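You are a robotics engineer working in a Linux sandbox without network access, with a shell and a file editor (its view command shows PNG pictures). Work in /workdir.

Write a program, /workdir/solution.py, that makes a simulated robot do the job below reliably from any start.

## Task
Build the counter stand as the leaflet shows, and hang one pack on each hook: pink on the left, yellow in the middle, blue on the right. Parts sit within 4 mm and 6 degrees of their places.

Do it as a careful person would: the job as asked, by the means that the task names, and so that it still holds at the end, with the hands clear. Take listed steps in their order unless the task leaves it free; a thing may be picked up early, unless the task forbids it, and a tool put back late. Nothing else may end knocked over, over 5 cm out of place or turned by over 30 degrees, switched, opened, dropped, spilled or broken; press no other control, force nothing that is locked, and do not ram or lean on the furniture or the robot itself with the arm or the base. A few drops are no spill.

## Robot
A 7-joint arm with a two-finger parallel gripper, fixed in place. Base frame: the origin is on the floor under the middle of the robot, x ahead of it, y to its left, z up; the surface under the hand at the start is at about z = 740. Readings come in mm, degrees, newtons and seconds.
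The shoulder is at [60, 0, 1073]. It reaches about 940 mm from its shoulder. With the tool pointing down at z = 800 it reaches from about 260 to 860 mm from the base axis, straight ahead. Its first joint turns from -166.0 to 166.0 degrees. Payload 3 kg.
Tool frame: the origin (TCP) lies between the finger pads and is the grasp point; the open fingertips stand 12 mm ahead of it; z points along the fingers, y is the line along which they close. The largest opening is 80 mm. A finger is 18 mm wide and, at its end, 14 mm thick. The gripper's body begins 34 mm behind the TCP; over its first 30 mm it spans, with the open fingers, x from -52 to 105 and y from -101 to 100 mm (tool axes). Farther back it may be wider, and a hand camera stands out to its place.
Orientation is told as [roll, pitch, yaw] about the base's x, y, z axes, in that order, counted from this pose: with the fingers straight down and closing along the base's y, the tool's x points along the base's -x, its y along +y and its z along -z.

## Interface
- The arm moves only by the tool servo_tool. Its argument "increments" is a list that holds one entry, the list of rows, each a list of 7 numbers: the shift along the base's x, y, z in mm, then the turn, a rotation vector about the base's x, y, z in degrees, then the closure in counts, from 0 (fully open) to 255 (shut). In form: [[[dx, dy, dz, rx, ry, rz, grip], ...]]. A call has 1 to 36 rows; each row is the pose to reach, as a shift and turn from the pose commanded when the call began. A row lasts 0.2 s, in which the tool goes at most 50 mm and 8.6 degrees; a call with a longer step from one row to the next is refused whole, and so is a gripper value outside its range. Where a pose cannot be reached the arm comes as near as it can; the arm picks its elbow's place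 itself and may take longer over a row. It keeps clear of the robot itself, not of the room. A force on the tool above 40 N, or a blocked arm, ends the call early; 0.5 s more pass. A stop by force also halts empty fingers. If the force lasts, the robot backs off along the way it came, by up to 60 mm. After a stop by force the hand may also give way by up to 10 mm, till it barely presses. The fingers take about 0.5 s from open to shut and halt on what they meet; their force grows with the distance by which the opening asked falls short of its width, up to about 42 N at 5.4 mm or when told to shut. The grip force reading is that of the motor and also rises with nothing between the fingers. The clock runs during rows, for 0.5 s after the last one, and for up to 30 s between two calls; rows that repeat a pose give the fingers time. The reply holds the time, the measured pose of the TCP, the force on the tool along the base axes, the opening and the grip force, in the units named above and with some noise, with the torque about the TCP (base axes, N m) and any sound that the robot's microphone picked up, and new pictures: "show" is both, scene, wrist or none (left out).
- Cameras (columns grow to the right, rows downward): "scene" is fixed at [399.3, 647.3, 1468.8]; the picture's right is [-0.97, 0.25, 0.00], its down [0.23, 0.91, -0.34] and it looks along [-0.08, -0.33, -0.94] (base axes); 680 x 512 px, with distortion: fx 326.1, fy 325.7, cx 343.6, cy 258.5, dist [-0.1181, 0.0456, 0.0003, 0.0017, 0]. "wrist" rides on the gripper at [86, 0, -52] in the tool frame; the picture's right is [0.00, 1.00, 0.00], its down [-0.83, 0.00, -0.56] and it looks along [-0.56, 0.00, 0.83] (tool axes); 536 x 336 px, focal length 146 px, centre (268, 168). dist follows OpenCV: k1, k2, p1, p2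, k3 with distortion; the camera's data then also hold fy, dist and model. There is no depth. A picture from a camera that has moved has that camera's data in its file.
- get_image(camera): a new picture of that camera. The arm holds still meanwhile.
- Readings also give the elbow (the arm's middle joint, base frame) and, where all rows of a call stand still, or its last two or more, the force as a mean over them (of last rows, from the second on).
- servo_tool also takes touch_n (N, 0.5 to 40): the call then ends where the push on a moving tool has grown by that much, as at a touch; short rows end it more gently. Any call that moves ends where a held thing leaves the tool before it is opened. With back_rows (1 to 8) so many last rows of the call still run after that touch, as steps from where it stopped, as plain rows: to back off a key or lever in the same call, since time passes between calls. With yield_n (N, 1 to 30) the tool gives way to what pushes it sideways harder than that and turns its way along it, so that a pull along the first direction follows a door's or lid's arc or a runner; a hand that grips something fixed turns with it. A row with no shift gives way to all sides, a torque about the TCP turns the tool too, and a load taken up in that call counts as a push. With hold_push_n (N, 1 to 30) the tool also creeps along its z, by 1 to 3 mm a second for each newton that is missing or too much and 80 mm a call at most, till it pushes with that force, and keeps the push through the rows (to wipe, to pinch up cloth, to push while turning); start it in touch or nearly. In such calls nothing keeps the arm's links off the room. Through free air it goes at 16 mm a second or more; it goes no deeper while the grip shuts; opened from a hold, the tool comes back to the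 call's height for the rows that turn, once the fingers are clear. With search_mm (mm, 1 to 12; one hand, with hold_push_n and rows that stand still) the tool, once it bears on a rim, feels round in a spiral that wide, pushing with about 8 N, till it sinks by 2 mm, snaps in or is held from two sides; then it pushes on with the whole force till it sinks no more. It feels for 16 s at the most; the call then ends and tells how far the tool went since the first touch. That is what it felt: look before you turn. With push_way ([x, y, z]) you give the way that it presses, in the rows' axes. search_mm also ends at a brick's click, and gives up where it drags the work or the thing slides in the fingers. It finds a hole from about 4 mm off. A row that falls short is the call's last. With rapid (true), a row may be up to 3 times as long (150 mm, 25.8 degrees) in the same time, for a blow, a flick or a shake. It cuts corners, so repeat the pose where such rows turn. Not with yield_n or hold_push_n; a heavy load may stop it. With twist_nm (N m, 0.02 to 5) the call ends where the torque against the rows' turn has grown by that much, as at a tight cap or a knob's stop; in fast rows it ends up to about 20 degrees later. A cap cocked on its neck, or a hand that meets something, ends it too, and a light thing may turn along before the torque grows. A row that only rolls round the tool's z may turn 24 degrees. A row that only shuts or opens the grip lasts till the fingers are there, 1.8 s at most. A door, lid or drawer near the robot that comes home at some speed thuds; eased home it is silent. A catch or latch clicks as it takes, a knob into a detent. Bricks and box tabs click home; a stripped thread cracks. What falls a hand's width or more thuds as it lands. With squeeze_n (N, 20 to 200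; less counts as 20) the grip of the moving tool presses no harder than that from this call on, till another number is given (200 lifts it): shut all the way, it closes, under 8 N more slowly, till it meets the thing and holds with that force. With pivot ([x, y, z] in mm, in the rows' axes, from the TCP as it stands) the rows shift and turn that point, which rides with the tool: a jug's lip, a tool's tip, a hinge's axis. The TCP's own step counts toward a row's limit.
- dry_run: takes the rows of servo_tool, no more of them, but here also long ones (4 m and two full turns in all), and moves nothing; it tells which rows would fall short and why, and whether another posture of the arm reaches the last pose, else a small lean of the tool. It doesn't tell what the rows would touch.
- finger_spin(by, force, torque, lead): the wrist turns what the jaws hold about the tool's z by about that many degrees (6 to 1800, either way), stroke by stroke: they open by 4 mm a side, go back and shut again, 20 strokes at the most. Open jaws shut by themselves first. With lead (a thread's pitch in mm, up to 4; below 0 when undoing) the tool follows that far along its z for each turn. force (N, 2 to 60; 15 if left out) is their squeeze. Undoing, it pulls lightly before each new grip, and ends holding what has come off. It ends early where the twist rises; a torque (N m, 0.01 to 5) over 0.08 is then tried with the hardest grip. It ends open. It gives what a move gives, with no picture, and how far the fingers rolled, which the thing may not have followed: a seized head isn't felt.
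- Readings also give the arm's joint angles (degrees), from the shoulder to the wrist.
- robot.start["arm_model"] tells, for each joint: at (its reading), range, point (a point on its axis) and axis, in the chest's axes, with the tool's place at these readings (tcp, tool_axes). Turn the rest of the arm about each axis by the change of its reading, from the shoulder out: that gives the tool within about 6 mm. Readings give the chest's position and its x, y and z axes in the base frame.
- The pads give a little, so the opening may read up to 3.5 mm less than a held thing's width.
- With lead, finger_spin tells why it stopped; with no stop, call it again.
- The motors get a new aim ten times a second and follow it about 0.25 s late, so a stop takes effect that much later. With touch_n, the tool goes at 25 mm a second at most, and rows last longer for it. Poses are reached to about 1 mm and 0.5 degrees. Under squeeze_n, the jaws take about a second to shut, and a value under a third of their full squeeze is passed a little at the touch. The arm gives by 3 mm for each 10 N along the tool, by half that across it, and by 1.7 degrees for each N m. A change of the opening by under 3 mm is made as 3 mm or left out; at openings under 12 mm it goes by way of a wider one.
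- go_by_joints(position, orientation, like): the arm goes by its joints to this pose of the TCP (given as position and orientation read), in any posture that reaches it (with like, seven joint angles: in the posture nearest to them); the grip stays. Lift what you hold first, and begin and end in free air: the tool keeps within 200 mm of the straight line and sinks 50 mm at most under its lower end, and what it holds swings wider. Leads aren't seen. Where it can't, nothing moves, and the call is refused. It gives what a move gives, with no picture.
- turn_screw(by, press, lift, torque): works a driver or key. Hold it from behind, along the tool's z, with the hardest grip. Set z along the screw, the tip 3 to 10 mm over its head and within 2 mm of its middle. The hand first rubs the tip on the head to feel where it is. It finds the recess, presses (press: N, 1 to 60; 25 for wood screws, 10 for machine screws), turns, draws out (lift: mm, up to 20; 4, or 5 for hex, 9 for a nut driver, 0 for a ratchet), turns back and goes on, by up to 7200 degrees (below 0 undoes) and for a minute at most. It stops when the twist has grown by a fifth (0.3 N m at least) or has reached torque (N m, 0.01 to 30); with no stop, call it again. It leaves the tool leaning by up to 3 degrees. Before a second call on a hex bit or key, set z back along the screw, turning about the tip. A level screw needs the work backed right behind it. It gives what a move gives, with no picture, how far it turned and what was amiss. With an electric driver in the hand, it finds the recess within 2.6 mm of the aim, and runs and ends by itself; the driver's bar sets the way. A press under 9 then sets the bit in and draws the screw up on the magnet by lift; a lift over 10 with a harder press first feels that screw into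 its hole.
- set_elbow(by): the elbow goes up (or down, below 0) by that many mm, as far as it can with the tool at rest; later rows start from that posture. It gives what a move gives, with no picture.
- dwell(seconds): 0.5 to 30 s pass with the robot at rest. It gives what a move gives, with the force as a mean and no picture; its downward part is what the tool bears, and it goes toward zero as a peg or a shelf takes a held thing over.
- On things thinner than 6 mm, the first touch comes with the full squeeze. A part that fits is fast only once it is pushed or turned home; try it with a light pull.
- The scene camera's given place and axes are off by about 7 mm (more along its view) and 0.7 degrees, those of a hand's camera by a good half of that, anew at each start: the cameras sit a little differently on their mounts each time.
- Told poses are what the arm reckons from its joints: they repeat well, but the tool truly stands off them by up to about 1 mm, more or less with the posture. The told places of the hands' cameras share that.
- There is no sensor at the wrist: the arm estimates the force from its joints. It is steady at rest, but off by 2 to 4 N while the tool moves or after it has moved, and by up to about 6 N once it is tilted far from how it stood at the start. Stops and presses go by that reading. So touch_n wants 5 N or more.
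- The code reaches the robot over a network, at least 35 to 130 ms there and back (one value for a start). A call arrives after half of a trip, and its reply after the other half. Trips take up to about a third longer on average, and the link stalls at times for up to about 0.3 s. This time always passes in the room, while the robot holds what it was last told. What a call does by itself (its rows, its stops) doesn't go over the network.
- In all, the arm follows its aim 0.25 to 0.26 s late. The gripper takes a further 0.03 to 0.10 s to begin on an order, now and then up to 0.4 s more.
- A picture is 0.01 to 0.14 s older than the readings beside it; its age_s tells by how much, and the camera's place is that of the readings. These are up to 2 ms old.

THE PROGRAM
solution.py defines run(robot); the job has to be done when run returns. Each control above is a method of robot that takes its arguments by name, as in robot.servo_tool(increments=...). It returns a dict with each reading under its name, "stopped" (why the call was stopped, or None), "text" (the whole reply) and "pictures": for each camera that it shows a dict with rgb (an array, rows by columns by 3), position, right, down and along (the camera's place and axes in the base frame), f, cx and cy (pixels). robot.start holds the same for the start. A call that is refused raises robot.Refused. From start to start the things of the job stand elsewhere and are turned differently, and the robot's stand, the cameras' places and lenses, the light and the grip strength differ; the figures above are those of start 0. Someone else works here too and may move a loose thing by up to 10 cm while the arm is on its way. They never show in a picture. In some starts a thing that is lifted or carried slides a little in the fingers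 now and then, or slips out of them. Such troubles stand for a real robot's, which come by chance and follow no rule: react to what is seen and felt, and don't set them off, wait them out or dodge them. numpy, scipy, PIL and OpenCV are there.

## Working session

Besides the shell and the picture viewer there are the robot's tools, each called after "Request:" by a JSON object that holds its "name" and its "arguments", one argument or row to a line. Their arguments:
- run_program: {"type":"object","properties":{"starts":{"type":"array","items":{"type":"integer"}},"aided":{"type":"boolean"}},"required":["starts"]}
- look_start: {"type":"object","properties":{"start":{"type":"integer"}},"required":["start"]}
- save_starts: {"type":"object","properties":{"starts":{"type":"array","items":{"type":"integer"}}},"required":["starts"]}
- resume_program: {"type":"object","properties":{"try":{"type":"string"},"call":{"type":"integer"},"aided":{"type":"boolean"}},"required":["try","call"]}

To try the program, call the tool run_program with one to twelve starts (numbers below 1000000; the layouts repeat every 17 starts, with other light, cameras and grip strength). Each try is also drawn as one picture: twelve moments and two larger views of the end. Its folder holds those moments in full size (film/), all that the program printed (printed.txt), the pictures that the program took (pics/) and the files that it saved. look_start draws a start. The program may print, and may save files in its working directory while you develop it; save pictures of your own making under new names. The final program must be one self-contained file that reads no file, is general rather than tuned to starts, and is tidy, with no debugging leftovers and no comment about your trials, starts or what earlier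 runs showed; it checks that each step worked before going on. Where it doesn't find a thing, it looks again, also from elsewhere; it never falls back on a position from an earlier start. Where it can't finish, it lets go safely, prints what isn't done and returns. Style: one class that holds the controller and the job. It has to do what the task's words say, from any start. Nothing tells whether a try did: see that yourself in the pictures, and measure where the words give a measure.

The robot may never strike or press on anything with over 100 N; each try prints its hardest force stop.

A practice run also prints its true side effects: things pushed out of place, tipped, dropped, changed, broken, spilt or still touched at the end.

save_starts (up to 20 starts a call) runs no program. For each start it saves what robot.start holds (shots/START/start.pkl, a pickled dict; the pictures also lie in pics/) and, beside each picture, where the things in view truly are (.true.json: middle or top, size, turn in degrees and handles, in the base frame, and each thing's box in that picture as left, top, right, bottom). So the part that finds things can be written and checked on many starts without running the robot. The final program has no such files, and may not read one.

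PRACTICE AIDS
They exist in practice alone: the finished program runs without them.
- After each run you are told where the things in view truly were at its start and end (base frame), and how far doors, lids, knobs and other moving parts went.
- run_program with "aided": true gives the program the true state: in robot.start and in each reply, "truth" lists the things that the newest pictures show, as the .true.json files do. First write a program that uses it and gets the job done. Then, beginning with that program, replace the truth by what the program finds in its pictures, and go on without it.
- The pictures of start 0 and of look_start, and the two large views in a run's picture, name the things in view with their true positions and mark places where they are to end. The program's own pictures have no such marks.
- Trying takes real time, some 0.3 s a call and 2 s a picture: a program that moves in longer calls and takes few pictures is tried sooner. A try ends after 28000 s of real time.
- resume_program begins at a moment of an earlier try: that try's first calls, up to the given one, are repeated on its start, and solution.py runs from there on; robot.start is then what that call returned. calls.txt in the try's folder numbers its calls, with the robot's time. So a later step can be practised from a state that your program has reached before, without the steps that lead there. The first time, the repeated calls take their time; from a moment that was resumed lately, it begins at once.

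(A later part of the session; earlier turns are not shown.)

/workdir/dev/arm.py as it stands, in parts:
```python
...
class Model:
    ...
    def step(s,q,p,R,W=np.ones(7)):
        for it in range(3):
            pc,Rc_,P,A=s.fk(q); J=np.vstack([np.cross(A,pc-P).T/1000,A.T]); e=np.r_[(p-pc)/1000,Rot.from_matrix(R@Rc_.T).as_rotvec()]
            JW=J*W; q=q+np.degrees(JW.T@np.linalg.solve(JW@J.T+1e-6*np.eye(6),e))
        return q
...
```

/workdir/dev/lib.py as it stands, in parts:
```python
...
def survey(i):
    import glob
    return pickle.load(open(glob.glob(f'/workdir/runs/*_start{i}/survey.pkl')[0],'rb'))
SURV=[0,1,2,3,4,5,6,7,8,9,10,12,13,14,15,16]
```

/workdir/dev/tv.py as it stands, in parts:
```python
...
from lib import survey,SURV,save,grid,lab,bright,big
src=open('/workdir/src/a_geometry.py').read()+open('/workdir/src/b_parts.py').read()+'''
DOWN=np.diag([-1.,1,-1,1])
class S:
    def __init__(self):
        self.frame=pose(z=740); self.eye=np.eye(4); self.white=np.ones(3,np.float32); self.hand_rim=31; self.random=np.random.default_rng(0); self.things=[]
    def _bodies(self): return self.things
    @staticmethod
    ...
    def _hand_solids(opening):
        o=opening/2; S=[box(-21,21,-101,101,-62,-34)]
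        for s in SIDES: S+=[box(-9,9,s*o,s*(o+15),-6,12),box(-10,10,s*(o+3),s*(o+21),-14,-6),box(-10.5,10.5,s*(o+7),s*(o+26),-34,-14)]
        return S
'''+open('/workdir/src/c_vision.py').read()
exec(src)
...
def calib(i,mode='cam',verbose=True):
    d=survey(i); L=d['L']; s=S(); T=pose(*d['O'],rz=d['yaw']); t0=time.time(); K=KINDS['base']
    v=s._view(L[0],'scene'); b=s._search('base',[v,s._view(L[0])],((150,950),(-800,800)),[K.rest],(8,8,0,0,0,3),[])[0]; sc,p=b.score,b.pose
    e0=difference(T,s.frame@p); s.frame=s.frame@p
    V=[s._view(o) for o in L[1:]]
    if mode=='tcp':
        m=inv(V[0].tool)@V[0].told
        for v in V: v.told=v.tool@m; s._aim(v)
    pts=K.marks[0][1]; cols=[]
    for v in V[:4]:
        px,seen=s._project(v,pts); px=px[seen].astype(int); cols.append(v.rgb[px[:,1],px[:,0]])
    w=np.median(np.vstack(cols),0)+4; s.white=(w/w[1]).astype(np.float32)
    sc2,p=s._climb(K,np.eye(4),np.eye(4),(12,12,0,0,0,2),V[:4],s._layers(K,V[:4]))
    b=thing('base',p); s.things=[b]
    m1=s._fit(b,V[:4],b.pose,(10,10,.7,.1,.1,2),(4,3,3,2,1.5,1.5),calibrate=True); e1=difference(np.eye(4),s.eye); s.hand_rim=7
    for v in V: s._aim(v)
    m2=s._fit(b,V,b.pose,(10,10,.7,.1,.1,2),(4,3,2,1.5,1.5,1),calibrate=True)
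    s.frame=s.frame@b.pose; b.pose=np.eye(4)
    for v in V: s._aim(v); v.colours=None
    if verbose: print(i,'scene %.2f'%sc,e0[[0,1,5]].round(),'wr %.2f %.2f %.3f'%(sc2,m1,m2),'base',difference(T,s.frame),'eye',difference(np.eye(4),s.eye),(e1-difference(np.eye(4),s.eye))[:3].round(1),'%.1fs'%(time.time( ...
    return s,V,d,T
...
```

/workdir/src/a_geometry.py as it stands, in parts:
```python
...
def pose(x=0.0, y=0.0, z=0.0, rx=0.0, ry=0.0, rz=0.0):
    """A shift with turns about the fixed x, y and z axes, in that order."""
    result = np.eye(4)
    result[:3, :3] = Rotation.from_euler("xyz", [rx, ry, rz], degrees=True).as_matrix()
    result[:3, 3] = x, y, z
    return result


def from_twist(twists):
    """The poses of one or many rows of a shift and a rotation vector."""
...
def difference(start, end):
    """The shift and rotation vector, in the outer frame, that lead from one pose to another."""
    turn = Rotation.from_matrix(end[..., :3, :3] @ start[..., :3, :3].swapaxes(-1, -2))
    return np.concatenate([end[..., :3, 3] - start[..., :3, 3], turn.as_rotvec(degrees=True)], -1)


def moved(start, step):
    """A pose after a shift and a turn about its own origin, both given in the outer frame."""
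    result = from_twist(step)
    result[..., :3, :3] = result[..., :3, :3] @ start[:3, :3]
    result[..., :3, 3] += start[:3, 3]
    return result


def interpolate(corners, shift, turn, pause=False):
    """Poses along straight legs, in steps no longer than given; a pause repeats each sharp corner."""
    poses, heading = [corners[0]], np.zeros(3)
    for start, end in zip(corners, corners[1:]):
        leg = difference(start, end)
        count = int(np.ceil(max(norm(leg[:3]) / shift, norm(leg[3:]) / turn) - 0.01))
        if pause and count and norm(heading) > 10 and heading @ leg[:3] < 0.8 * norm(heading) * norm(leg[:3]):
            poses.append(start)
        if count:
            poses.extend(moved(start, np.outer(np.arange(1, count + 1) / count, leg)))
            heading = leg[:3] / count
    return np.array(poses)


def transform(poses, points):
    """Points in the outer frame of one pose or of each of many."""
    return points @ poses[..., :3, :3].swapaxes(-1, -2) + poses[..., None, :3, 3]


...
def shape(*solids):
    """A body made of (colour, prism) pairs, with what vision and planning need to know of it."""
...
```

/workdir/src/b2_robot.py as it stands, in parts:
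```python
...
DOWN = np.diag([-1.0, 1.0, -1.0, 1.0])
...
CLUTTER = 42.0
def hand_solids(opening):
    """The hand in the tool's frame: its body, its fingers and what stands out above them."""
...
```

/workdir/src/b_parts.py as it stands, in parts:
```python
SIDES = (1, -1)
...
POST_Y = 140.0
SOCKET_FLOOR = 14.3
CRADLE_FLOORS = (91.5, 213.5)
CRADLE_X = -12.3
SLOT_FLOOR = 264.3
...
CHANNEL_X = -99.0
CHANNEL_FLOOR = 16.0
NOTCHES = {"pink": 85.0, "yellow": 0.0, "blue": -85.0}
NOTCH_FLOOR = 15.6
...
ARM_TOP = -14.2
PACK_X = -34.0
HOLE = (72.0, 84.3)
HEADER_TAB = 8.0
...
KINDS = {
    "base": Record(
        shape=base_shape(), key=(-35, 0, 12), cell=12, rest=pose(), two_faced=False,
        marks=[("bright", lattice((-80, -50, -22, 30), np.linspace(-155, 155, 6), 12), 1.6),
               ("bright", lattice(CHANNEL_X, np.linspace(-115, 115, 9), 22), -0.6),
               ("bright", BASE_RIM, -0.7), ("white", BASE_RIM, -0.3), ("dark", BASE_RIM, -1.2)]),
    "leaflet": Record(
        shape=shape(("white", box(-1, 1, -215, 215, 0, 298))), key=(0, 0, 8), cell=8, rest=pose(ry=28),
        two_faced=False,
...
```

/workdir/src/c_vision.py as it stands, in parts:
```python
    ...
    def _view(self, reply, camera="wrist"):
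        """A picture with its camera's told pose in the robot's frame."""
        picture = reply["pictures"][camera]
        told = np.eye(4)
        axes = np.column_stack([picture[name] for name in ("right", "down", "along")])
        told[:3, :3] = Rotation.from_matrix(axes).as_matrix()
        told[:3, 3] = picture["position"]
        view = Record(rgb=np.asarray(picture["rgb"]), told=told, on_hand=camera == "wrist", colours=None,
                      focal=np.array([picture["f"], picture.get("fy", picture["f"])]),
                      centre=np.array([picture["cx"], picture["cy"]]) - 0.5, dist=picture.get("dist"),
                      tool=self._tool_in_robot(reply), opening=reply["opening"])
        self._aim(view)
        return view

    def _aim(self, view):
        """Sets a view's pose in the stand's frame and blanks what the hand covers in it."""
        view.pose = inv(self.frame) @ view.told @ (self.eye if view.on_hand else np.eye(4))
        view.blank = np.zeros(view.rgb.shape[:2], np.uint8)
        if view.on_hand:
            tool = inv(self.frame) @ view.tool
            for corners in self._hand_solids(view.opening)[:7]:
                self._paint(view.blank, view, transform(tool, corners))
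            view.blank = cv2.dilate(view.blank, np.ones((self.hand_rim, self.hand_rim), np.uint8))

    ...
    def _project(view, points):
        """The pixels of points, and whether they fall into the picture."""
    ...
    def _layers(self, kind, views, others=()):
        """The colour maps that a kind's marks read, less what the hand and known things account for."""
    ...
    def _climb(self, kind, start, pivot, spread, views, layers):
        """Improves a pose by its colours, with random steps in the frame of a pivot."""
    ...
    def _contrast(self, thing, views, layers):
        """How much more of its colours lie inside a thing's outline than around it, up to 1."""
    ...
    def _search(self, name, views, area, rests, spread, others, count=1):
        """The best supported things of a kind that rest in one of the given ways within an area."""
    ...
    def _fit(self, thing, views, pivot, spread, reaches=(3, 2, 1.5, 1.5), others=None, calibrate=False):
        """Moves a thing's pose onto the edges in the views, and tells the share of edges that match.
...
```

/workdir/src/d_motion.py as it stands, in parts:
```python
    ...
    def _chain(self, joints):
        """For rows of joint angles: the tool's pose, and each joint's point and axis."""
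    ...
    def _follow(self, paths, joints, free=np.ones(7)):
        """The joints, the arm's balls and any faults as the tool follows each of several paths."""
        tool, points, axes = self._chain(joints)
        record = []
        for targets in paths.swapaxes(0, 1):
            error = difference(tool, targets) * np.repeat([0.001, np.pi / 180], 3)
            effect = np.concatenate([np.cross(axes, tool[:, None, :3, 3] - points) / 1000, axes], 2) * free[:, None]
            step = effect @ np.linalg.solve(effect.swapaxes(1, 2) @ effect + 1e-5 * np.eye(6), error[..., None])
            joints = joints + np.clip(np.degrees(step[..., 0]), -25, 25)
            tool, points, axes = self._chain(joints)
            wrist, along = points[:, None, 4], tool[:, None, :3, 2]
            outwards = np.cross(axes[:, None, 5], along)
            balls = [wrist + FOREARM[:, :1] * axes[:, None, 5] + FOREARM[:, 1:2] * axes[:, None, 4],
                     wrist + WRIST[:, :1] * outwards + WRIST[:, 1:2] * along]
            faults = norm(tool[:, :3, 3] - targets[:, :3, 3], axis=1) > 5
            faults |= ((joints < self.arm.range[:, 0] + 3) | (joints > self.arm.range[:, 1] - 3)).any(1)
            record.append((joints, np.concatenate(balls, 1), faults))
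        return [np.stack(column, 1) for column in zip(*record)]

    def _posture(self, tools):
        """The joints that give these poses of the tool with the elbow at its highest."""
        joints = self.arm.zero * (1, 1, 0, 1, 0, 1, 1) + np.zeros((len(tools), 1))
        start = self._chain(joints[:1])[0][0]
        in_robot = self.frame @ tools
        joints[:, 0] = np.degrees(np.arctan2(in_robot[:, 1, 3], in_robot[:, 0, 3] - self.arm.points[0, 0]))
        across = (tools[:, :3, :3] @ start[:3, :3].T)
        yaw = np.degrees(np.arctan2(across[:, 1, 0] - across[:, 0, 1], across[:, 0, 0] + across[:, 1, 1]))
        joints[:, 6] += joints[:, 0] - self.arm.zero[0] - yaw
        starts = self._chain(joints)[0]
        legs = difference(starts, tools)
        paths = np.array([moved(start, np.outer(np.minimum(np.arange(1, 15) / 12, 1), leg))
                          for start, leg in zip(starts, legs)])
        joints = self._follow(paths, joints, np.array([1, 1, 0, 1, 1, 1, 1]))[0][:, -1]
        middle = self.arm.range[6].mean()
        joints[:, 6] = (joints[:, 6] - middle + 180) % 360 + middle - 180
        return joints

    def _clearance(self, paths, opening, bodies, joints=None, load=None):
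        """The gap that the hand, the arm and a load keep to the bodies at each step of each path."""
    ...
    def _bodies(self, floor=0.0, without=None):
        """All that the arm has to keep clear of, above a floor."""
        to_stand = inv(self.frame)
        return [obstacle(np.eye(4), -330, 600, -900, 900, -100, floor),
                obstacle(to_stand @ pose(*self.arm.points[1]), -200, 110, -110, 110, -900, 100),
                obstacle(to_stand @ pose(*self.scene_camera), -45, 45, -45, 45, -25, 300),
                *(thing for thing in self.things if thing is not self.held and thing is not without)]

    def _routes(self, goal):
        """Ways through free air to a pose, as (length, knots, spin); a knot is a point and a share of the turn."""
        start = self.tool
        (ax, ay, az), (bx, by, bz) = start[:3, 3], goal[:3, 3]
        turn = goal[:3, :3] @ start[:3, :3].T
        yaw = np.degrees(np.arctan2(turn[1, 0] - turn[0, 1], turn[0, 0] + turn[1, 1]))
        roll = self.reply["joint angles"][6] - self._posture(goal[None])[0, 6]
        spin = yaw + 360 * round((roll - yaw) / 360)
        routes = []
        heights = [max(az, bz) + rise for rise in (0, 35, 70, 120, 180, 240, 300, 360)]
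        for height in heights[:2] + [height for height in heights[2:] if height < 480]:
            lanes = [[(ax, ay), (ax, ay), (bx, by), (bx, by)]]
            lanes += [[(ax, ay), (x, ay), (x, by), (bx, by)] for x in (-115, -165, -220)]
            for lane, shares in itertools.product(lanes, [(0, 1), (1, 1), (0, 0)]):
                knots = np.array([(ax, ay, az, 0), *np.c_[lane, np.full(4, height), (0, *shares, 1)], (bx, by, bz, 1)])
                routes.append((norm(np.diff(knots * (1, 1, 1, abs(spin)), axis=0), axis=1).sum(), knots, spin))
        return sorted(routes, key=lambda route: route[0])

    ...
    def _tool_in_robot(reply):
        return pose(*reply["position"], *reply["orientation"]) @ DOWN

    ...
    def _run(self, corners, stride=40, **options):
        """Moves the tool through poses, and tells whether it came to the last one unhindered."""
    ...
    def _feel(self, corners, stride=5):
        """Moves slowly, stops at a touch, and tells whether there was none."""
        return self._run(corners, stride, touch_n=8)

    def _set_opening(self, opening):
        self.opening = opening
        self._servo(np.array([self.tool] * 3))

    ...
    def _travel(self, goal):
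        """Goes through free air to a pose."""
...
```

```bash
cd /workdir; python3 - <<'E'
s=open('src/d_motion.py').read()
s=s.replace("outwards = np.cross(axes[:, None, 5], along)","outwards = np.cross(along, axes[:, None, 5])")
i=s.index("        joints = self.arm.zero * (1, 1, 0, 1, 0, 1, 1)"); j=s.index("        starts = self._chain(joints)[0]")
s=s[:i]+'''        places = self.frame @ tools @ DOWN
        joints = np.tile(self.arm.zero * (0, 1, 0, 1, 0, 1, 0), (len(tools), 1))
        joints[:, 0] = np.degrees(np.arctan2(places[:, 1, 3], places[:, 0, 3] - self.arm.points[0, 0]))
        joints[:, 6] = joints[:, 0] - heading(places)
'''+s[j:]
s=s.replace('''        turn = goal[:3, :3] @ start[:3, :3].T
        yaw = np.degrees(np.arctan2(turn[1, 0] - turn[0, 1], turn[0, 0] + turn[1, 1]))
''','''        yaw = heading(goal @ inv(start))
''')
open('src/d_motion.py','w').write(s)
s=open('src/a_geometry.py').read()
s=s.replace('''def interpolate(''','''def heading(poses):
    """How far poses are turned about the vertical."""
    return np.degrees(np.arctan2(poses[..., 1, 0] - poses[..., 0, 1], poses[..., 0, 0] + poses[..., 1, 1]))


def interpolate(''')
s=s.replace("poses, heading = [corners[0]], np.zeros(3)","poses, way = [corners[0]], np.zeros(3)").replace("norm(heading) > 10 and heading @ leg[:3] < 0.8 * norm(heading) * norm(leg[:3])","norm(way) > 10 and way @ leg[:3] < 0.8 * norm(way) * norm(leg[:3])").replace("heading = leg[:3] / count","way = leg[:3] / count")
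open('src/a_geometry.py','w').write(s)
s=open('src/c_vision.py').read()
s=s.replace('''        told[:3, 3] = picture["position"]
''','''        told[:3, 3] = picture["position"]
        tool = self._tool_in_robot(self.reply)
        if camera == "wrist":
            self.mount = inv(tool) @ told if self.mount is None else self.mount
            told = tool @ self.mount
''').replace('tool=self._tool_in_robot(reply), opening=reply["opening"])','tool=tool, opening=self.reply["opening"])').replace("self._hand_solids(view.opening)","hand_solids(view.opening)")
open('src/c_vision.py','w').write(s)
s=open('src/b_parts.py').read()
s=s.replace("rest=pose(ry=28)","rest=pose(ry=30)")
open('src/b_parts.py','w').write(s)
E
cat > src/b3_handling.py <<'E'

def grasps(headings, spots, pitches):
    """Poses of the tool in a part's frame, the best liked first; a spot is (towards the camera, up)."""
    return np.array([pose(rz=yaw) @ pose(x=-aside, z=height, ry=pitch) @ DOWN
                     for pitch in pitches for aside, height in spots for yaw in headings])


ACROSS = (90, -90)
LEANS = (0, -7, 7, -14, 14, -20, 20, -26, 26)

# For each kind of part: its width in the fingers and their opening to take it; its grasps; and the
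# way into its place, as poses in the frame of that place.
PACK_HANDLING = Record(width=2.2, opening=18, grasps=grasps(ACROSS, [(-21, 89)], LEANS),
                       entry=[pose(x=-42, z=5.3), pose(z=5.3), pose(z=0.7)])
HANDLING = {
    "upright": Record(width=20, opening=44, grasps=grasps((0,), [(0, 266)], (-25, -15, -35, 0)),
                      entry=[pose(z=46), pose(z=-3)]),
    "strip": Record(width=3, opening=20, grasps=grasps(ACROSS, [(30, 31), (30, 35), (30, 39)], LEANS[:3]),
                    entry=[pose(z=35), pose(z=-3)]),
    "bar": Record(width=8, opening=26, grasps=grasps(ACROSS, [(0, 14)], LEANS[:5]),
                  entry=[pose(-25, 3, 24), pose(-4, 3, 24, rz=-1.5), pose(-4, -1.5, 24, rz=-1.5),
                         pose(0.3, -1.5, 24), pose(0.3, 0, 20), pose(z=-3)]),
    "hook": Record(width=15.1, opening=31, grasps=grasps(ACROSS, [(0, 14)], LEANS),
                   entry=[pose(-2, 0, 36), pose(-2, 0, 13), pose(0.3, 0, 13), pose(z=-3)]),
    "header": Record(width=3, opening=20, grasps=grasps(ACROSS, [(0, 58)], LEANS[:5]),
                     entry=[pose(z=40), pose(z=-3)]),
    **{colour: PACK_HANDLING for colour in NOTCHES},
}
COUNTS = {"leaflet": 1, "header": 1, "strip": 1, "bar": 2, "upright": 2, "pink": 2, "yellow": 2, "blue": 2, "hook": 6}
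SPREADS = {"leaflet": (8, 8, 0, 0, 0, 3), "bar": (4, 8, 5, 1.5, 0, 3), "strip": (4, 8, 4, 0.5, 3, 3),
           "header": (4, 8, 4, 0.5, 2, 3)}
TABLE = ((-300, 330), (-560, 640))
HOVER = pose(z=52)


class StandBuilder:
    """Finds the parts with the cameras, and puts them together in the leaflet's order."""

    def __init__(self, robot):
        self.robot, self.reply = robot, robot.start
        model, chest = self.reply["arm_model"], np.array(self.reply["chest position"])
        tool = pose(*(chest + model["tcp"]))
        tool[:3, :3] = Rotation.from_matrix(np.transpose(model["tool_axes"])).as_matrix()
        self.arm = Record(zero=np.array(model["at"]), range=np.array(model["range"]), points=chest + model["point"],
                          axes=model["axis"] / norm(model["axis"], axis=1, keepdims=True), tool=tool)
        self.scene_camera = self.reply["pictures"]["scene"]["position"]
        self.frame = pose(z=740)
        self.mount, self.eye = None, np.eye(4)
        self.white, self.hand_rim = np.ones(3, np.float32), 31
        self.random = np.random.default_rng(0)
        self.things, self.last_seen = [], {}
        self.opening, self.held, self.held_width, self.grip = 80.0, None, 0.0, np.eye(4)

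E
cat > src/e_job.py <<'E'

    # ------------------------------------------------------------------ looking

    def _photo(self):
        return self._view(self.robot.get_image(camera="wrist"))

    def _look_from(self, *stations):
        """Takes a picture from each pose that the hand can get to; a station is (x, y, z, pitch, yaw)."""
        views = []
        for x, y, z, pitch, yaw in stations:
            goal = pose(x, y, z, ry=pitch, rz=yaw) @ DOWN
            if self._clearance([goal[None]], self.opening, self._bodies(CLUTTER))[0, 0] > 12:
                self._travel(goal)
                views.append(self._photo())
        return views

    def _rebase(self, base, views):
        """Makes the base's measured pose the origin of the stand's frame."""
        self.frame, base.pose = self.frame @ base.pose, np.eye(4)
        for view in views:
            self._aim(view)
            view.colours = None

    def _survey(self):
        """Finds the base, calibrates the hand's camera on it, and finds the parts."""
        kind = KINDS["base"]
        views = [self._view(self.reply, "scene"), self._view(self.reply)]
        found = self._search("base", views, ((150, 950), (-800, 800)), [kind.rest], (8, 8, 0, 0, 0, 3), [])
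        base = found[0]
        self.things = [base]
        self._rebase(base, [])
        high = [(-170, -330, 345, 0, 0), (-150, -110, 345, 0, -40), (-130, 130, 345, 0, 40), (-150, 390, 345, 0, 0)]
        views = self._look_from(*(high if self.tool[1, 3] < 0 else high[::-1]))
        shades = []
        for view in views:
            pixels, seen = self._project(view, kind.marks[0][1])
            shades.extend(view.rgb[tuple(pixels[seen, ::-1].astype(int).T)])
        white = np.median(shades, 0) + 4
        self.white = (white / white[1]).astype(np.float32)
        spread = (10, 10, 1, 0.1, 0.1, 2)
        base.pose = self._climb(kind, base.pose, base.pose, (12, 12, 0, 0, 0, 2), views, self._layers(kind, views))[1]
        self._fit(base, views, base.pose, spread, (4, 3, 3, 2, 1.5, 1.5), calibrate=True)
        self.hand_rim = 7
        self._rebase(base, views)
        views += self._look_from((-60, 40, 120, 0, 80), (-120, 0, 130, -22, 0), (-30, 0, 130, 18, 0), (-60, -20, 120, 0, -80))
        self._fit(base, views, base.pose, spread, (4, 3, 2, 1.5, 1.5, 1), calibrate=True)
        self._rebase(base, views)
        views += self._look_from((-190, -230, 220, -10, -25), (-190, -410, 220, -10, 15))
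        for name, count in COUNTS.items():
            kind = KINDS[name]
            found = self._search(name, views, TABLE, [kind.rest], SPREADS.get(name, (3, 3, 1, 0, 0, 4)), self.things, count)
            for thing in found:
                front = thing.pose[1, 0] if name in ("strip", "header") else thing.pose[0, 0]
                if kind.two_faced and front < 0:
                    thing.pose = thing.pose @ pose(rz=180)
                thing.place = None
            self.things += found

    def _refit(self, thing, views, spread, pivot=None):
        """Measures a thing anew, and tells how well the views show it there, up to 1."""
        pivot = thing.pose @ pose(*thing.shape.middle) if pivot is None else pivot
        match = self._fit(thing, views, pivot, spread, (5, 3, 2, 1.5, 1.5))
        others = [body for body in self.things if body is not thing]
        return (match + self._contrast(thing, views[-1:], self._layers(thing.kind, views[-1:], others))) / 2

    # ------------------------------------------------------------------ handling

    def _choose(self, name, goal):
        """The loose part and the grasp that leave the most room where it is taken and where it is put."""
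        way = HANDLING[name]
        liking = -2.5 * np.arange(len(way.grasps)) / len(way.grasps)
        paths = [interpolate([goal @ step @ grasp for step in way.entry[:-1]] + [goal @ grasp, HOVER @ goal @ grasp], 15, 7)
                 for grasp in way.grasps]
        putting = self._clearance(paths, max(way.width + 10, 13), self._bodies()).min(1)
        options = []
        for thing in [thing for thing in self.things if thing.name == name and thing.place is None]:
            for flip in (0, 180) if name == "bar" else (0,):
                tools = thing.pose @ pose(rz=flip) @ way.grasps
                taking = self._clearance([interpolate([HOVER @ tool, tool], 15, 7) for tool in tools], way.opening,
                                         self._bodies(without=thing)).min(1)
                turns = np.abs(self._posture(tools)[:, 6] - self._posture(goal @ way.grasps)[:, 6])
                merit = np.minimum(np.minimum(taking, putting), 9) + liking - turns / 400
                merit += thing.pose[1, 3] * np.sign(goal[1, 3] + 20) / 100
                best = merit.argmax()
                options.append((merit[best], min(taking[best], putting[best]), thing, flip, way.grasps[best]))
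        if not options:
            raise RuntimeError(f"no {name} was found")
        _, room, thing, flip, grasp = max(options, key=lambda option: option[0])
        self.room = room
        thing.pose = thing.pose @ pose(rz=flip)
        return thing, grasp

    def _take(self, thing, grasp):
        way = HANDLING[thing.name]
        self.opening = way.opening
        self._travel(HOVER @ thing.pose @ grasp)
        thing.views.append(self._photo())
        self._refit(thing, thing.views, (3, 3, 1, 0.5, 1, 2))
        tool = thing.pose @ grasp
        if not self._feel([pose(z=40) @ tool, tool]) and norm(self.tool[:3, 3] - tool[:3, 3]) > 3:
            self._feel([HOVER @ self.tool])
            raise RuntimeError(f"the fingers met something on their way to the {thing.name}")
        self._set_opening(0)
        if not way.width * 0.4 < self.reply["opening"] < way.width + 1.5:
            self._set_opening(way.opening)
            self._feel([HOVER @ self.tool])
            raise RuntimeError(f"the fingers missed the {thing.name}")
        off = difference(np.eye(4), inv(self.tool) @ tool)
        self.held, self.held_width = thing, way.width
        self.grip = from_twist(off * (1, 0, 1, 0, 1, 0)) @ inv(grasp)
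        if not self._run([HOVER @ self.tool], 8, touch_n=15):
            raise RuntimeError(f"the {thing.name} did not come free")

    def _gauge(self, view):
        """Measures how the part sits in the fingers."""
        score = self._refit(self.held, [view], (3, 0.3, 3, 0.3, 2, 0.3), self.tool)
        self.grip = inv(self.tool) @ self.held.pose
        return score

    def _put(self, place):
        thing, way = self.held, HANDLING[self.held.name]
        self._travel(self._goal(place) @ way.entry[0] @ inv(self.grip))
        for nudge in ((0, 0, 0), (0, 0, 0), (1.5, 0, 0), (-1.5, 0, 0), (0, 1.5, 0), (0, -1.5, 0)):
            view = self._photo()
            self._gauge(view)
            if len(place.supports) == 1:
                support = place.supports[0].thing
                support.views = support.views[-1:] + [view]
                self._refit(support, support.views, (1, 1, 0.5, 0.3, 1, 0.5))
            goal = self._goal(place)
            path = [goal @ pose(*nudge) @ step @ inv(self.grip) for step in way.entry]
            done = 0
            while done < len(path) - 1 and (self._feel([path[done]]) or norm(self.tool[:3, 3] - path[done][:3, 3]) < 2.5):
                done += 1
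            if done == len(path) - 1:
                self._feel(path[-1:])
                if thing.pose[2, 3] - goal[2, 3] < 3.5:
                    break
            self._run(path[:max(done, 1)][::-1], 8)
        else:
            raise RuntimeError(f"the {thing.name} did not go into its place")
        self.held = None
        self._set_opening(max(way.width + 10, 13))
        self._feel([HOVER @ self.tool], 8)
        thing.pose, thing.views = goal, [self._photo()]
        thing.place, place.thing = place, thing
        self._refit(thing, thing.views, (2, 2, 1, 0.5, 2, 1))

    # ------------------------------------------------------------------ the job

    @staticmethod
    def _places():
        """The leaflet's steps in their order; a place's spot is given in the frame of what bears it."""
        def place(name, spot, *supports):
            places.append(Record(name=name, spot=np.array([spot], float), supports=supports, thing=None))
            return places[-1]

        places = []
        posts = [place("upright", (0, side * POST_Y, SOCKET_FLOOR)) for side in SIDES]
        place("strip", (CHANNEL_X, 0, CHANNEL_FLOOR))
        for floor in CRADLE_FLOORS:
            bar = place("bar", (CRADLE_X, 0, floor), *posts)
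            hooks = {colour: place("hook", (0, NOTCHES[colour], NOTCH_FLOOR), bar) for colour in ("pink", "blue", "yellow")}
            for colour, hook in hooks.items():
                place(colour, (PACK_X, 0, ARM_TOP), hook)
        place("header", (0, 0, SLOT_FLOOR - HEADER_TAB), *posts)
        return places

    @staticmethod
    def _goal(place):
        """The pose in which a part belongs, by the measured poses of what bears it."""
        bearers = [support.thing.pose for support in place.supports] or [np.eye(4)]
        points = transform(np.array(bearers), place.spot)[:, 0]
        if len(bearers) == 2:
            dx, dy, _ = points[0] - points[1]
            return pose(*points.mean(0), rz=np.degrees(np.arctan2(-dx, dy)))
        return pose(*points[0]) @ pose(z=-HOLE[1] if place.name in NOTCHES else 0)

    def _measure_posts(self, place):
        views = self._look_from((-130, 60, 215, -30, 0), (-130, -60, 215, -30, 0))
        for post in place.supports:
            post.thing.views = views
            post.thing.pose = self._goal(post)
            self._refit(post.thing, views, (0.4, 0.4, 0.5, 0.5, 0.5, 0.7), post.thing.pose @ pose(z=15))

    def build(self):
        self._survey()
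        for place in self._places():
            if len(place.supports) == 2:
                self._measure_posts(place)
            self._take(*self._choose(place.name, self._goal(place)))
            self._put(place)
        self._look_from((-200, 0, 240, -30, 0))


def run(robot):
    StandBuilder(robot).build()
E
cat > dev/mk.py <<'E'
"""mk.py [dev]: concatenates the pieces into solution.py"""
import sys,glob
def source():
    order=['a_geometry','b_parts','b2_robot','b3_handling','c_vision','d_motion','e_job']
    return ''.join(open(f'/workdir/src/{n}.py').read() for n in order)
if __name__=='__main__':
    s=source()
    for a in sys.argv[1:]: s+='\n'+open(f'/workdir/dev/{a}.py').read()
    open('/workdir/solution.py','w').write(s); print(len(s.split('\n')),'lines')
E
cat > dev/fake.py <<'E'
"""kinematic stand-in for the robot, vision stubbed by the survey's findings"""
import sys,time,pickle,os; sys.path.insert(0,'/workdir/dev')
from lib import survey,SURV
from mk import source
exec(source())
np.set_printoptions(precision=1,suppress=True,linewidth=170)
def show(T): return np.r_[T[:3,3],Rotation.from_matrix(T[:3,:3]).as_euler('xyz',degrees=True)]
class Fake:
    def __init__(s,i):
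        s.d=survey(i); s.start=s.d['L'][0]; s.r=dict(s.start); s.rows=0; s.calls=0; s.pics=0; s.elb=0; s.minclear=20; s.maxq3=0
    def _set(s,q,T):
        b=s.b; P=b._chain(q[None])[1][0,3]; R=b.frame@T@DOWN
        s.r=dict(s.r); s.r.update({'joint angles':q.tolist(),'position':R[:3,3].tolist(),'orientation':Rotation.from_matrix(R[:3,:3]).as_euler('xyz',degrees=True).tolist(),'elbow':transform(b.frame,P[None])[0].tolist(),'stopped':None})
        return s.r
    def servo_tool(s,increments,**k):
        b=s.b; rows=np.array(increments[0]); s.rows+=len(rows)+2.5; s.calls+=1
        st=np.diff(np.vstack([np.zeros(7),rows]),axis=0); assert len(rows)<=36 and norm(st[:,:3],axis=1).max()<50 and norm(st[:,3:6],axis=1).max()<14,st
        T=inv(b.frame)@moved(b._tool_in_robot(s.r),rows[:,:6]); path=interpolate([b.tool,*T],15,4)
        q,_,f=b._follow(path[None],np.array([s.r['joint angles']]))
        if f.any(): print('   FAULT',q[0,f[0].argmax()])
        o=80*(1-rows[-1,6]/255)
        s.maxq3=max(s.maxq3,abs(q[0,:,2]).max())
        if b.held: o=b.held_width
        elif o==0: o=s.width
        s.r['opening']=o
        return s._set(q[0,-1],T[-1])
    def set_elbow(s,by):
        s.elb+=1; s.calls+=1; s.rows+=7; return s._set(s.b._posture(s.b.tool[None])[0],s.b.tool)
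    def get_image(s,camera): s.pics+=1; return s.start
def truth(i):
    th=[]
    def add(n,p): th.append(Record(name=n,kind=KINDS[n],shape=KINDS[n].shape,pose=p,views=[],place=None,score=1))
    add('base',np.eye(4))
    for y in (-250,-330): add('upright',pose(65,y,8))
    for k in range(6): add('hook',pose(-10.5,-225-40*k,39.5,ry=-2))
    for x,cs in ((-189,('blue','pink','yellow')),(-131,('yellow','blue','pink'))):
        for k,c in enumerate(cs): add(c,pose(x,-240-80*k,8))
    for n,p in pickle.load(open('/workdir/dev/loose.pkl','rb'))[i]: add(n,p)
    return th
class B(StandBuilder):
    verbose=False
    def _survey(s):
        d=s.robot.d; s.frame=pose(*d['O'],rz=d['yaw']); s.things=truth(s.i)
        s._look_from((-170, -330, 345, 0, 0), (-150, -110, 345, 0, -40), (-130, 130, 345, 0, 40), (-150, 390, 345, 0, 0),(-60, 40, 120, 0, 80), (-120, 0, 130, -22, 0), (-30, 0, 130, 18, 0), (-60, -20, 120, 0, -80),(-190, -230, 220, -10, -25), (-190, -410, 220, -10, 15))
        s.log=['views %d'%s.robot.pics]
    def _photo(s): s.robot.pics+=1
    def _refit(s,*a,**k): return 1
    def _choose(s,name,goal):
        th,g=super()._choose(name,goal); s.robot.width=HANDLING[name].width
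        a=show(goal@g@DOWN); s.log.append('%s%d/%d:%.0f'%(name[:2],round(a[5]),round(a[4]),s.room))
        if s.verbose: print(name,show(th.pose),a,s.room)
        return th,g
    def _plan(s,goal):
        c=super()._plan(goal)
        if c is None: print('   NO WAY',show(s.tool@DOWN),show(goal@DOWN),s.held and s.held.name,np.array(s.reply['joint angles']),s._posture(goal[None])); return c
        g=s._clearance([interpolate([s.tool,*c],8,3)],max(s.opening,s.reply['opening']),s._bodies(CLUTTER),s.reply['joint angles'],s.held)[0]
        if s.verbose: print('    ',[tuple(p[:3,3].round().astype(int).tolist()) for p in c],g.min().round(1),g[0].round(),g[-1].round())
        if g.min()<min(g[0],g[-1],8)-1: s.log.append('!%.0f'%g.min())
        return c
if __name__=='__main__':
    for i in [int(a) for a in sys.argv[1:]] or SURV:
        r=Fake(i); b=B(r); r.b=b; b.i=i; b.verbose=len(sys.argv)==2; t=time.time()
        try: b.build()
        except RuntimeError as e: print('ERR',e)
        print(i,' '.join(getattr(b,'log',[])),'| rows %.0fs calls %d pics %d elbow %d q3 %.0f cpu %.0f'%(r.rows*.2,r.calls,r.pics,r.elb,r.maxq3,time.time()-t))
E
cat > dev/t5.py <<'E'
from tv import *
import pickle
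AREA=((-300,330),(-560,640)); out={}
for i in SURV:
    s,V,d,T=calib(i,'tcp',False); out[i]=[]
    for name,n in (('leaflet',1),('header',1),('strip',1),('bar',2)):
        K=KINDS[name]
        sp={'leaflet':(8,8,0,0,0,3),'bar':(4,8,5,1.5,0,3),'strip':(4,8,4,0.5,3,3),'header':(4,8,4,.5,2,3)}[name]
        f=s._search(name,V,AREA,[K.rest],sp,s.things,n); s.things+=f
        for th in f:
            if name in('strip','header') and th.pose[1,0]<0: th.pose=th.pose@pose(rz=180)
            out[i].append((name,th.pose))
    print(i,' '.join(n[:2]+str(show(p).round().astype(int).tolist()) for n,p in out[i][1:]))
pickle.dump(out,open('/workdir/dev/loose.pkl','wb'))
E
python3 - <<'E'
s=open('/workdir/dev/tv.py').read()
s=s.replace("DOWN=np.diag([-1.,1,-1,1])\n","").replace("open('/workdir/src/b_parts.py').read()+'''","open('/workdir/src/b_parts.py').read()+open('/workdir/src/b2_robot.py').read()+'''")
s=s.replace("self.things=[]\n","self.things=[]; self.mount=None\n    def view(self,o,c='wrist'): self.reply=o; return self._view(o,c)\n").replace("s._view(","s.view(")
open('/workdir/dev/tv.py','w').write(s)
E
cd dev; export OMP_NUM_THREADS=1; python3 t5.py; python3 fake.py 4
```

```text
0 he[-75, 386, 5, 0, 0, 90] st[-62, 339, 9, 0, 1, 98] ba[-75, 235, 9, 0, 1, -90] ba[-69, 285, 8, 0, 0, -90]
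1 he[-75, 386, 7, 0, -1, 90] st[-63, 349, 9, 0, 1, 92] ba[-75, 235, 9, 0, 1, -90] ba[-75, 285, 9, 0, 2, -90]
2 he[-76, 357, 7, 0, -1, 91] st[-99, 314, 9, 0, 1, 84] ba[-213, 10, 1, 0, 0, 9]
3 he[-75, 387, 5, 0, -1, 90] st[-91, 316, 10, 0, 0, 89] ba[-76, 235, 9, 0, 2, -90] ba[-76, 285, 9, 0, 2, -90]
4 he[-74, 386, 5, 0, 0, 90] st[-94, 334, 9, 0, 1, 83] ba[-76, 235, 9, 0, 1, -90] ba[-76, 285, 12, 0, -2, -90]
5 he[-73, 397, 7, 0, -1, 90] st[-70, 335, 10, 0, 1, 100] ba[-76, 235, 9, -1, 2, -90] ba[-76, 285, 9, -1, 2, -90]
6 he[-81, 369, 8, -1, -1, 90] st[-82, 315, 8, 0, 1, 90] ba[-76, 252, 8, 0, 0, -91]
7 he[-75, 385, 7, 0, -1, 90] st[-95, 332, 9, 0, 1, 96] ba[-75, 235, 9, 0, 1, -90] ba[-75, 285, 9, 0, 1, -90]
8 he[-75, 391, 6, -1, -2, 93] st[-72, 277, 9, 0, 0, 87] ba[-76, 235, 8, 0, 2, -90] ba[-83, 486, 0, 0, 1, -92]
9 he[-73, 368, 3, 0, -1, 85] st[-77, 286, 5, 0, 0, 80] ba[-118, 203, 1, 0, -4, -92]
10 he[-71, 360, 6, 0, -1, 89] st[-76, 309, 8, 0, 1, 90] ba[-208, 70, 5, 1, 0, 4] ba[-100, 486, 0, 0, 1, -92]
12 he[-75, 387, 4, 0, -2, 90] st[-76, 317, 8, 0, 0, 89] ba[68, 102, 4, -1, 0, -179] ba[-76, 285, 9, 0, -1, -90]
13 he[-69, 396, 7, 0, -1, 89] st[-58, 304, 8, 0, 0, 91] ba[-77, 255, 9, 0, 0, -89] ba[103, -28, 1, 0, 0, 4]
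14 he[-75, 386, 4, 0, -1, 90] st[-63, 358, 8, 0, 0, 89] ba[-62, 305, 7, 0, 2, -88] ba[-197, 30, 0, 0, 0, 23]
15 he[-75, 386, 6, -1, -1, 90] st[-52, 311, 9, 0, 1, 91] ba[-75, 235, 9, 0, 1, -90] ba[-68, 501, 1, 0, 3, -78]
16 he[-75, 385, 6, -1, -1, 90] st[-80, 351, 9, 0, 1, 94] ba[-78, 269, 9, 0, 1, -89] ba[0, 203, 2, 0, -1, -87]
     [(-67, 29, 345), (-67, 29, 345), (-170, -330, 345), (-170, -330, 345), (-170, -330, 345)] 20.0 20.0 20.0
     [(-170, -330, 345), (-170, -330, 345), (-150, -110, 345), (-150, -110, 345), (-150, -110, 345)] 20.0 20.0 20.0
     [(-150, -110, 345), (-150, -110, 345), (-140, 10, 345), (-130, 130, 345), (-130, 130, 345), (-130, 130, 345)] 20.0 20.0 20.0
     [(-130, 130, 345), (-130, 130, 345), (-150, 390, 345), (-150, 390, 345), (-150, 390, 345)] 20.0 20.0 20.0
     [(-150, 390, 345), (-150, 390, 345), (-105, 215, 345), (-60, 40, 345), (-60, 40, 345), (-60, 40, 120)] 20.0 20.0 20.0
     [(-60, 40, 130), (-60, 40, 130), (-90, 20, 130), (-120, 0, 130), (-120, 0, 130), (-120, 0, 130)] 20.0 20.0 20.0
     [(-120, 0, 250), (-120, 0, 250), (-30, 0, 250), (-30, 0, 250), (-30, 0, 130)] 20.0 20.0 20.0
     [(-30, 0, 130), (-30, 0, 130), (-45, -10, 130), (-60, -20, 130), (-60, -20, 130), (-60, -20, 120)] 20.0 20.0 20.0
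     [(-60, -20, 220), (-60, -20, 220), (-190, -230, 220), (-190, -230, 220), (-190, -230, 220)] 20.0 20.0 20.0
     [(-190, -230, 220), (-190, -230, 220), (-190, -410, 220), (-190, -410, 220), (-190, -410, 220)] 20.0 20.0 20.0
upright [  65. -250.    8.    0.    0.    0.] [  0.  140.  280.3   0.  -25.    0. ] 13.852359845896421
     [(-190, -410, 326), (-190, -410, 326), (65, -250, 326), (65, -250, 326), (65, -250, 326)] 8.4 20.0 20.0
     [(65, -250, 361), (65, -250, 361), (0, 140, 361), (0, 140, 361), (0, 140, 326)] 13.1 18.0 13.0
upright [  65. -330.    8.    0.    0.    0.] [   0.  -140.   280.3    0.   -25.     0. ] 20.0
     [(0, 140, 364), (0, 140, 364), (65, -330, 364), (65, -330, 364), (65, -330, 326)] 15.8 16.0 20.0
     [(65, -330, 361), (65, -330, 361), (0, -140, 361), (0, -140, 361), (0, -140, 326)] 13.1 18.0 13.0
strip [-93.6 333.8   9.4  -0.2   1.1  83. ] [-99. -30.  55.   0.   0.  90.] 8.44171613518813
     [(0, -140, 364), (0, -140, 364), (-21, 17, 364), (-43, 174, 364), (-64, 331, 364), (-64, 331, 364), (-64, 331, 100)] 15.8 16.0 20.0
     [(-64, 331, 100), (-165, 331, 100), (-165, 150, 100), (-165, -30, 100), (-99, -30, 100), (-99, -30, 90)] 9.0 19.0 9.0
     [(-99, -30, 215), (-99, -30, 215), (-114, 15, 215), (-130, 60, 215), (-130, 60, 215), (-130, 60, 215)] 20.0 20.0 20.0
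     [(-130, 60, 215), (-130, 60, 215), (-130, -60, 215), (-130, -60, 215), (-130, -60, 215)] 20.0 20.0 20.0
bar [-75.7 234.7   8.9   0.2  -0.9  90.3] [-12.3   0.  119.8   0.    0.   90. ] 8.267561420525896
     [(-130, -60, 215), (-165, -60, 215), (-165, 14, 215), (-165, 87, 215), (-165, 161, 215), (-165, 234, 215), (-76, 234, 215), (-76, 234, 75)] 20.0 20.0 20.0
     [(-76, 234, 214), (-220, 234, 214), (-220, 119, 214), (-220, 3, 214), (-37, 3, 214), (-37, 3, 144)] 8.9 18.0 9.0
hook [ -10.5 -385.    39.5    0.    -2.     0. ] [-12.3  85.  135.4   0.  -20.   90. ] 7.64550726063807
     [(-12, 0, 169), (-165, 0, 169), (-165, -385, 169), (-11, -385, 169), (-11, -385, 105)] 20.0 20.0 20.0
     [(-11, -385, 171), (-165, -385, 171), (-165, 85, 171), (-14, 85, 171), (-14, 85, 171)] 11.5 20.0 12.0
hook [ -10.5 -305.    39.5    0.    -2.     0. ] [-12.3 -85.  135.4   0.  -20.  -90. ] 7.152288707240821
     [(-12, 85, 184), (-220, 85, 184), (-220, -45, 184), (-220, -175, 184), (-220, -305, 184), (-11, -305, 184), (-11, -305, 105)] 11.5 12.0 20.0
     [(-11, -305, 171), (-165, -305, 171), (-165, -85, 171), (-14, -85, 171), (-14, -85, 171)] 11.5 20.0 12.0
hook [ -10.5 -345.    39.5    0.    -2.     0. ] [-12.3   0.  135.4   0.    0.   90. ] 8.549999999999999
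     [(-12, -85, 184), (-115, -85, 184), (-115, -172, 184), (-115, -258, 184), (-115, -345, 184), (-11, -345, 184), (-11, -345, 105)] 11.5 12.0 20.0
     [(-11, -345, 171), (-165, -345, 171), (-165, 0, 171), (-14, 0, 171), (-14, 0, 171)] 13.5 20.0 13.0
pink [-189. -320.    8.    0.    0.    0.] [-46.3  64.  111.9   0.    0.  -90. ] -0.4999999995000195
     [(-12, 0, 184), (-165, 0, 184), (-165, -114, 184), (-165, -227, 184), (-165, -341, 184), (-189, -341, 184), (-189, -341, 149)] 20.0 20.0 20.0
   NO WAY [-189. -341.  149.    0.    0.  -90.] [-88.3  64.  117.2   0.    0.  -90. ] pink [-59.2  22.5   4.1 116.9  -2.4  40.7  36.4] [[-11.    7.4   0.  147.1  -0.   25.4  79. ]]
ERR there is no free way
4 views 10 up0/-25:14 up0/-25:20 st90/0:8 ba90/0:8 ho90/-20:8 ho-90/-20:7 ho90/0:9 pi-90/0:-0 | rows 247s calls 104 pics 34 elbow 9 q3 46 cpu 5
```

```bash
cd /workdir; python3 - <<'E'
s=open('src/b3_handling.py').read()
s=s.replace("[(-21, 89)]","[(-21, 92.5)]").replace("entry=[pose(x=-42, z=5.3), pose(z=5.3), pose(z=0.7)]","entry=[pose(x=-42, z=32), pose(x=-40, z=5.3), pose(z=5.3), pose(z=0.7)]")
s=s.replace("LEANS = (0, -7, 7, -14, 14, -20, 20, -26, 26)","LEANS = (0, -6, 6, -12, 12, -15, -18, 18, -22, 24)")
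open('src/b3_handling.py','w').write(s)
E
cd dev; cat > t6.py <<'E'
from fake import *
for i in (4,9,2):
    r=Fake(i); b=B(r); r.b=b; b.i=i; d=r.d; b.frame=pose(*d['O'],rz=d['yaw']); b.things=truth(i)
    up=[t for t in b.things if t.name=='upright']; up[0].pose=pose(0,140,14.3); up[1].pose=pose(0,-140,14.3)
    bar=[t for t in b.things if t.name=='bar'][0]; bar.pose=pose(-12.3,0,105.8)
    way=HANDLING['hook']; print('layout',i,[(int(round(show(g@DOWN)[5])),int(round(show(g@DOWN)[4]))) for g in way.grasps])
    for y in (85,0,-85):
        goal=pose(-12.3,y,121.4)
        paths=[interpolate([goal@step@g for step in way.entry[:-1]]+[goal@g,HOVER@goal@g],15,7) for g in way.grasps]
        print(y,b._clearance(paths,25,b._bodies()).min(1).round())
    for th in [t for t in b.things if t.name=='hook']:
        print(th.pose[1,3],b._clearance([interpolate([HOVER@t,t],15,7) for t in th.pose@way.grasps],31,b._bodies(without=th)).min(1).round())
E
python3 t6.py
```

```text
layout 4 [(90, 0), (-90, 0), (90, -6), (-90, -6), (90, 6), (-90, 6), (90, -12), (-90, -12), (90, 12), (-90, 12), (90, -15), (-90, -15), (90, -18), (-90, -18), (90, 18), (-90, 18), (90, -22), (-90, -22), (90, 24), (-90, 24)]
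85 [ -7. -19.  -2. -21. -20. -18.   3. -35. -35. -13.   6. -42.   8. -45. -45. -18.   8. -45. -45. -19.]
0 [8. 8. 8. 8. 8. 8. 8. 8. 8. 8. 8. 8. 5. 5. 8. 8. 3. 3. 3. 3.]
-85 [-19.  -7. -21.  -2. -18. -20. -35.   3. -13. -35. -42.   6. -45.   8. -18. -45. -45.   8. -19. -45.]
-225.0 [-22. -22. -36. -19.  -8. -36. -45. -23. -23. -45. -39. -33. -28. -39. -39. -28. -11. -49. -50.  -4.]
-265.0 [-34. -34. -31. -26. -26. -31. -12. -11.  -5. -12.  -1. -14.   3. -17.  -8.   6.  -4. -23. -30.  12.]
-305.0 [-14. -14.  -1. -27. -27.  -1.  14. -16. -16.  15.   9.  -6.   3.   4.   4.  13.  -4.   4.   7.  12.]
-345.0 [12. 12. 16.  4.  4. 16. 16. -4. -4. 16. 14. -3. 10.  2.  2. 13.  4. -4. 12. 12.]
-385.0 [ 16.  16.  16.  16.  16.  16.  16.  14.  16.  16.  14.   9.  13.   3.  13.  13.  12.  -4.  12. -20.]
-425.0 [ 16.  16.  16.  16.  16.  16.  16.  14.  16.  16. -20.   9. -20.   3.  13. -20. -20.  -4.  12. -20.]
layout 9 [(90, 0), (-90, 0), (90, -6), (-90, -6), (90, 6), (-90, 6), (90, -12), (-90, -12), (90, 12), (-90, 12), (90, -15), (-90, -15), (90, -18), (-90, -18), (90, 18), (-90, 18), (90, -22), (-90, -22), (90, 24), (-90, 24)]
85 [ -7. -19.  -2. -21. -20. -18.   3. -35. -35. -13.   6. -42.   8. -45. -45. -18.   8. -45. -45. -19.]
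0 [8. 8. 8. 8. 8. 8. 8. 8. 8. 8. 8. 8. 5. 5. 8. 8. 3. 3. 3. 3.]
-85 [-19.  -7. -21.  -2. -18. -20. -35.   3. -13. -35. -42.   6. -45.   8. -18. -45. -45.   8. -19. -45.]
-225.0 [  3. -18.  -4. -19.   1. -18.  -8. -23. -23. -15.  -9. -33.  -6. -39. -39. -10.  -4. -49. -50.  -4.]
-265.0 [ -3.  -3.  -2.  -5.   6.  -2.   8. -11.  16.   8.   9. -14.   3. -17.  -8.  13.  -4. -23. -30.  12.]
-305.0 [10. 10. 16.  8.  8. 16. 14. 14. 14. 16.  9. 14.  3. 10. 13. 13. -4.  4.  8. 12.]
-345.0 [ 16.  16.  16.  16.  16.  16.  16.  14.  16.  16.  14.   9.  10.   3.  13.  13.   4.  -4.  12. -20.]
-385.0 [ 16.  16.  16.  16.  16.  16. -20.  14.  16. -20. -20.   9. -20.   3.  13. -20. -20.  -4.  12. -20.]
-425.0 [-20. -20. -20.  16.  16. -20. -20.  14.  16. -20. -20.   9. -20.   3.  13. -20. -20.  -4.  12. -20.]
layout 2 [(90, 0), (-90, 0), (90, -6), (-90, -6), (90, 6), (-90, 6), (90, -12), (-90, -12), (90, 12), (-90, 12), (90, -15), (-90, -15), (90, -18), (-90, -18), (90, 18), (-90, 18), (90, -22), (-90, -22), (90, 24), (-90, 24)]
85 [ -7. -19.  -2. -21. -20. -18.   3. -35. -35. -13.   6. -33.   8. -20. -45. -18.   8. -20. -45. -19.]
0 [  8.   8.   8.   8.   8.   8.   8.   8.   8.   8.   8.   8.   5.   5.   8.   8.   3. -20.   3.   3.]
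-85 [-19.  -7. -21.  -2. -18. -19. -35.   3. -13. -35. -42.   6. -45.   8. -18. -45. -45.   8. -19. -45.]
-225.0 [-16. -18. -32. -19.   1. -32. -46. -23. -23. -46. -40. -33. -28. -39. -39. -28. -10. -49. -50.  -4.]
-265.0 [-28. -28. -29.  -9. -10. -29. -12. -11.  16. -12.   0. -14.   3. -17.  -8.  13.  -4. -24. -30.  12.]
-305.0 [-11. -11.   5. -13. -13.   5.  14.   8.   8.  16.   9.  14.   3.  10.  13.  13.  -4.   4.   7.  12.]
-345.0 [16. 16. 16. 11. 11. 16. 16. 14. 15. 16. 14.  9. 10.  3. 13. 13.  4. -4. 12. 12.]
-385.0 [16. 16. 16. 16. 16. 16. 16. 14. 16. 16. 14.  9. 13.  3. 13. 13. 12. -4. 12. 12.]
-425.0 [16. 16. 16. 16. 16. 16. 16. 14. 16. 16. 16.  9. 16.  3. 13. 16. 16. -4. 12. 16.]
```

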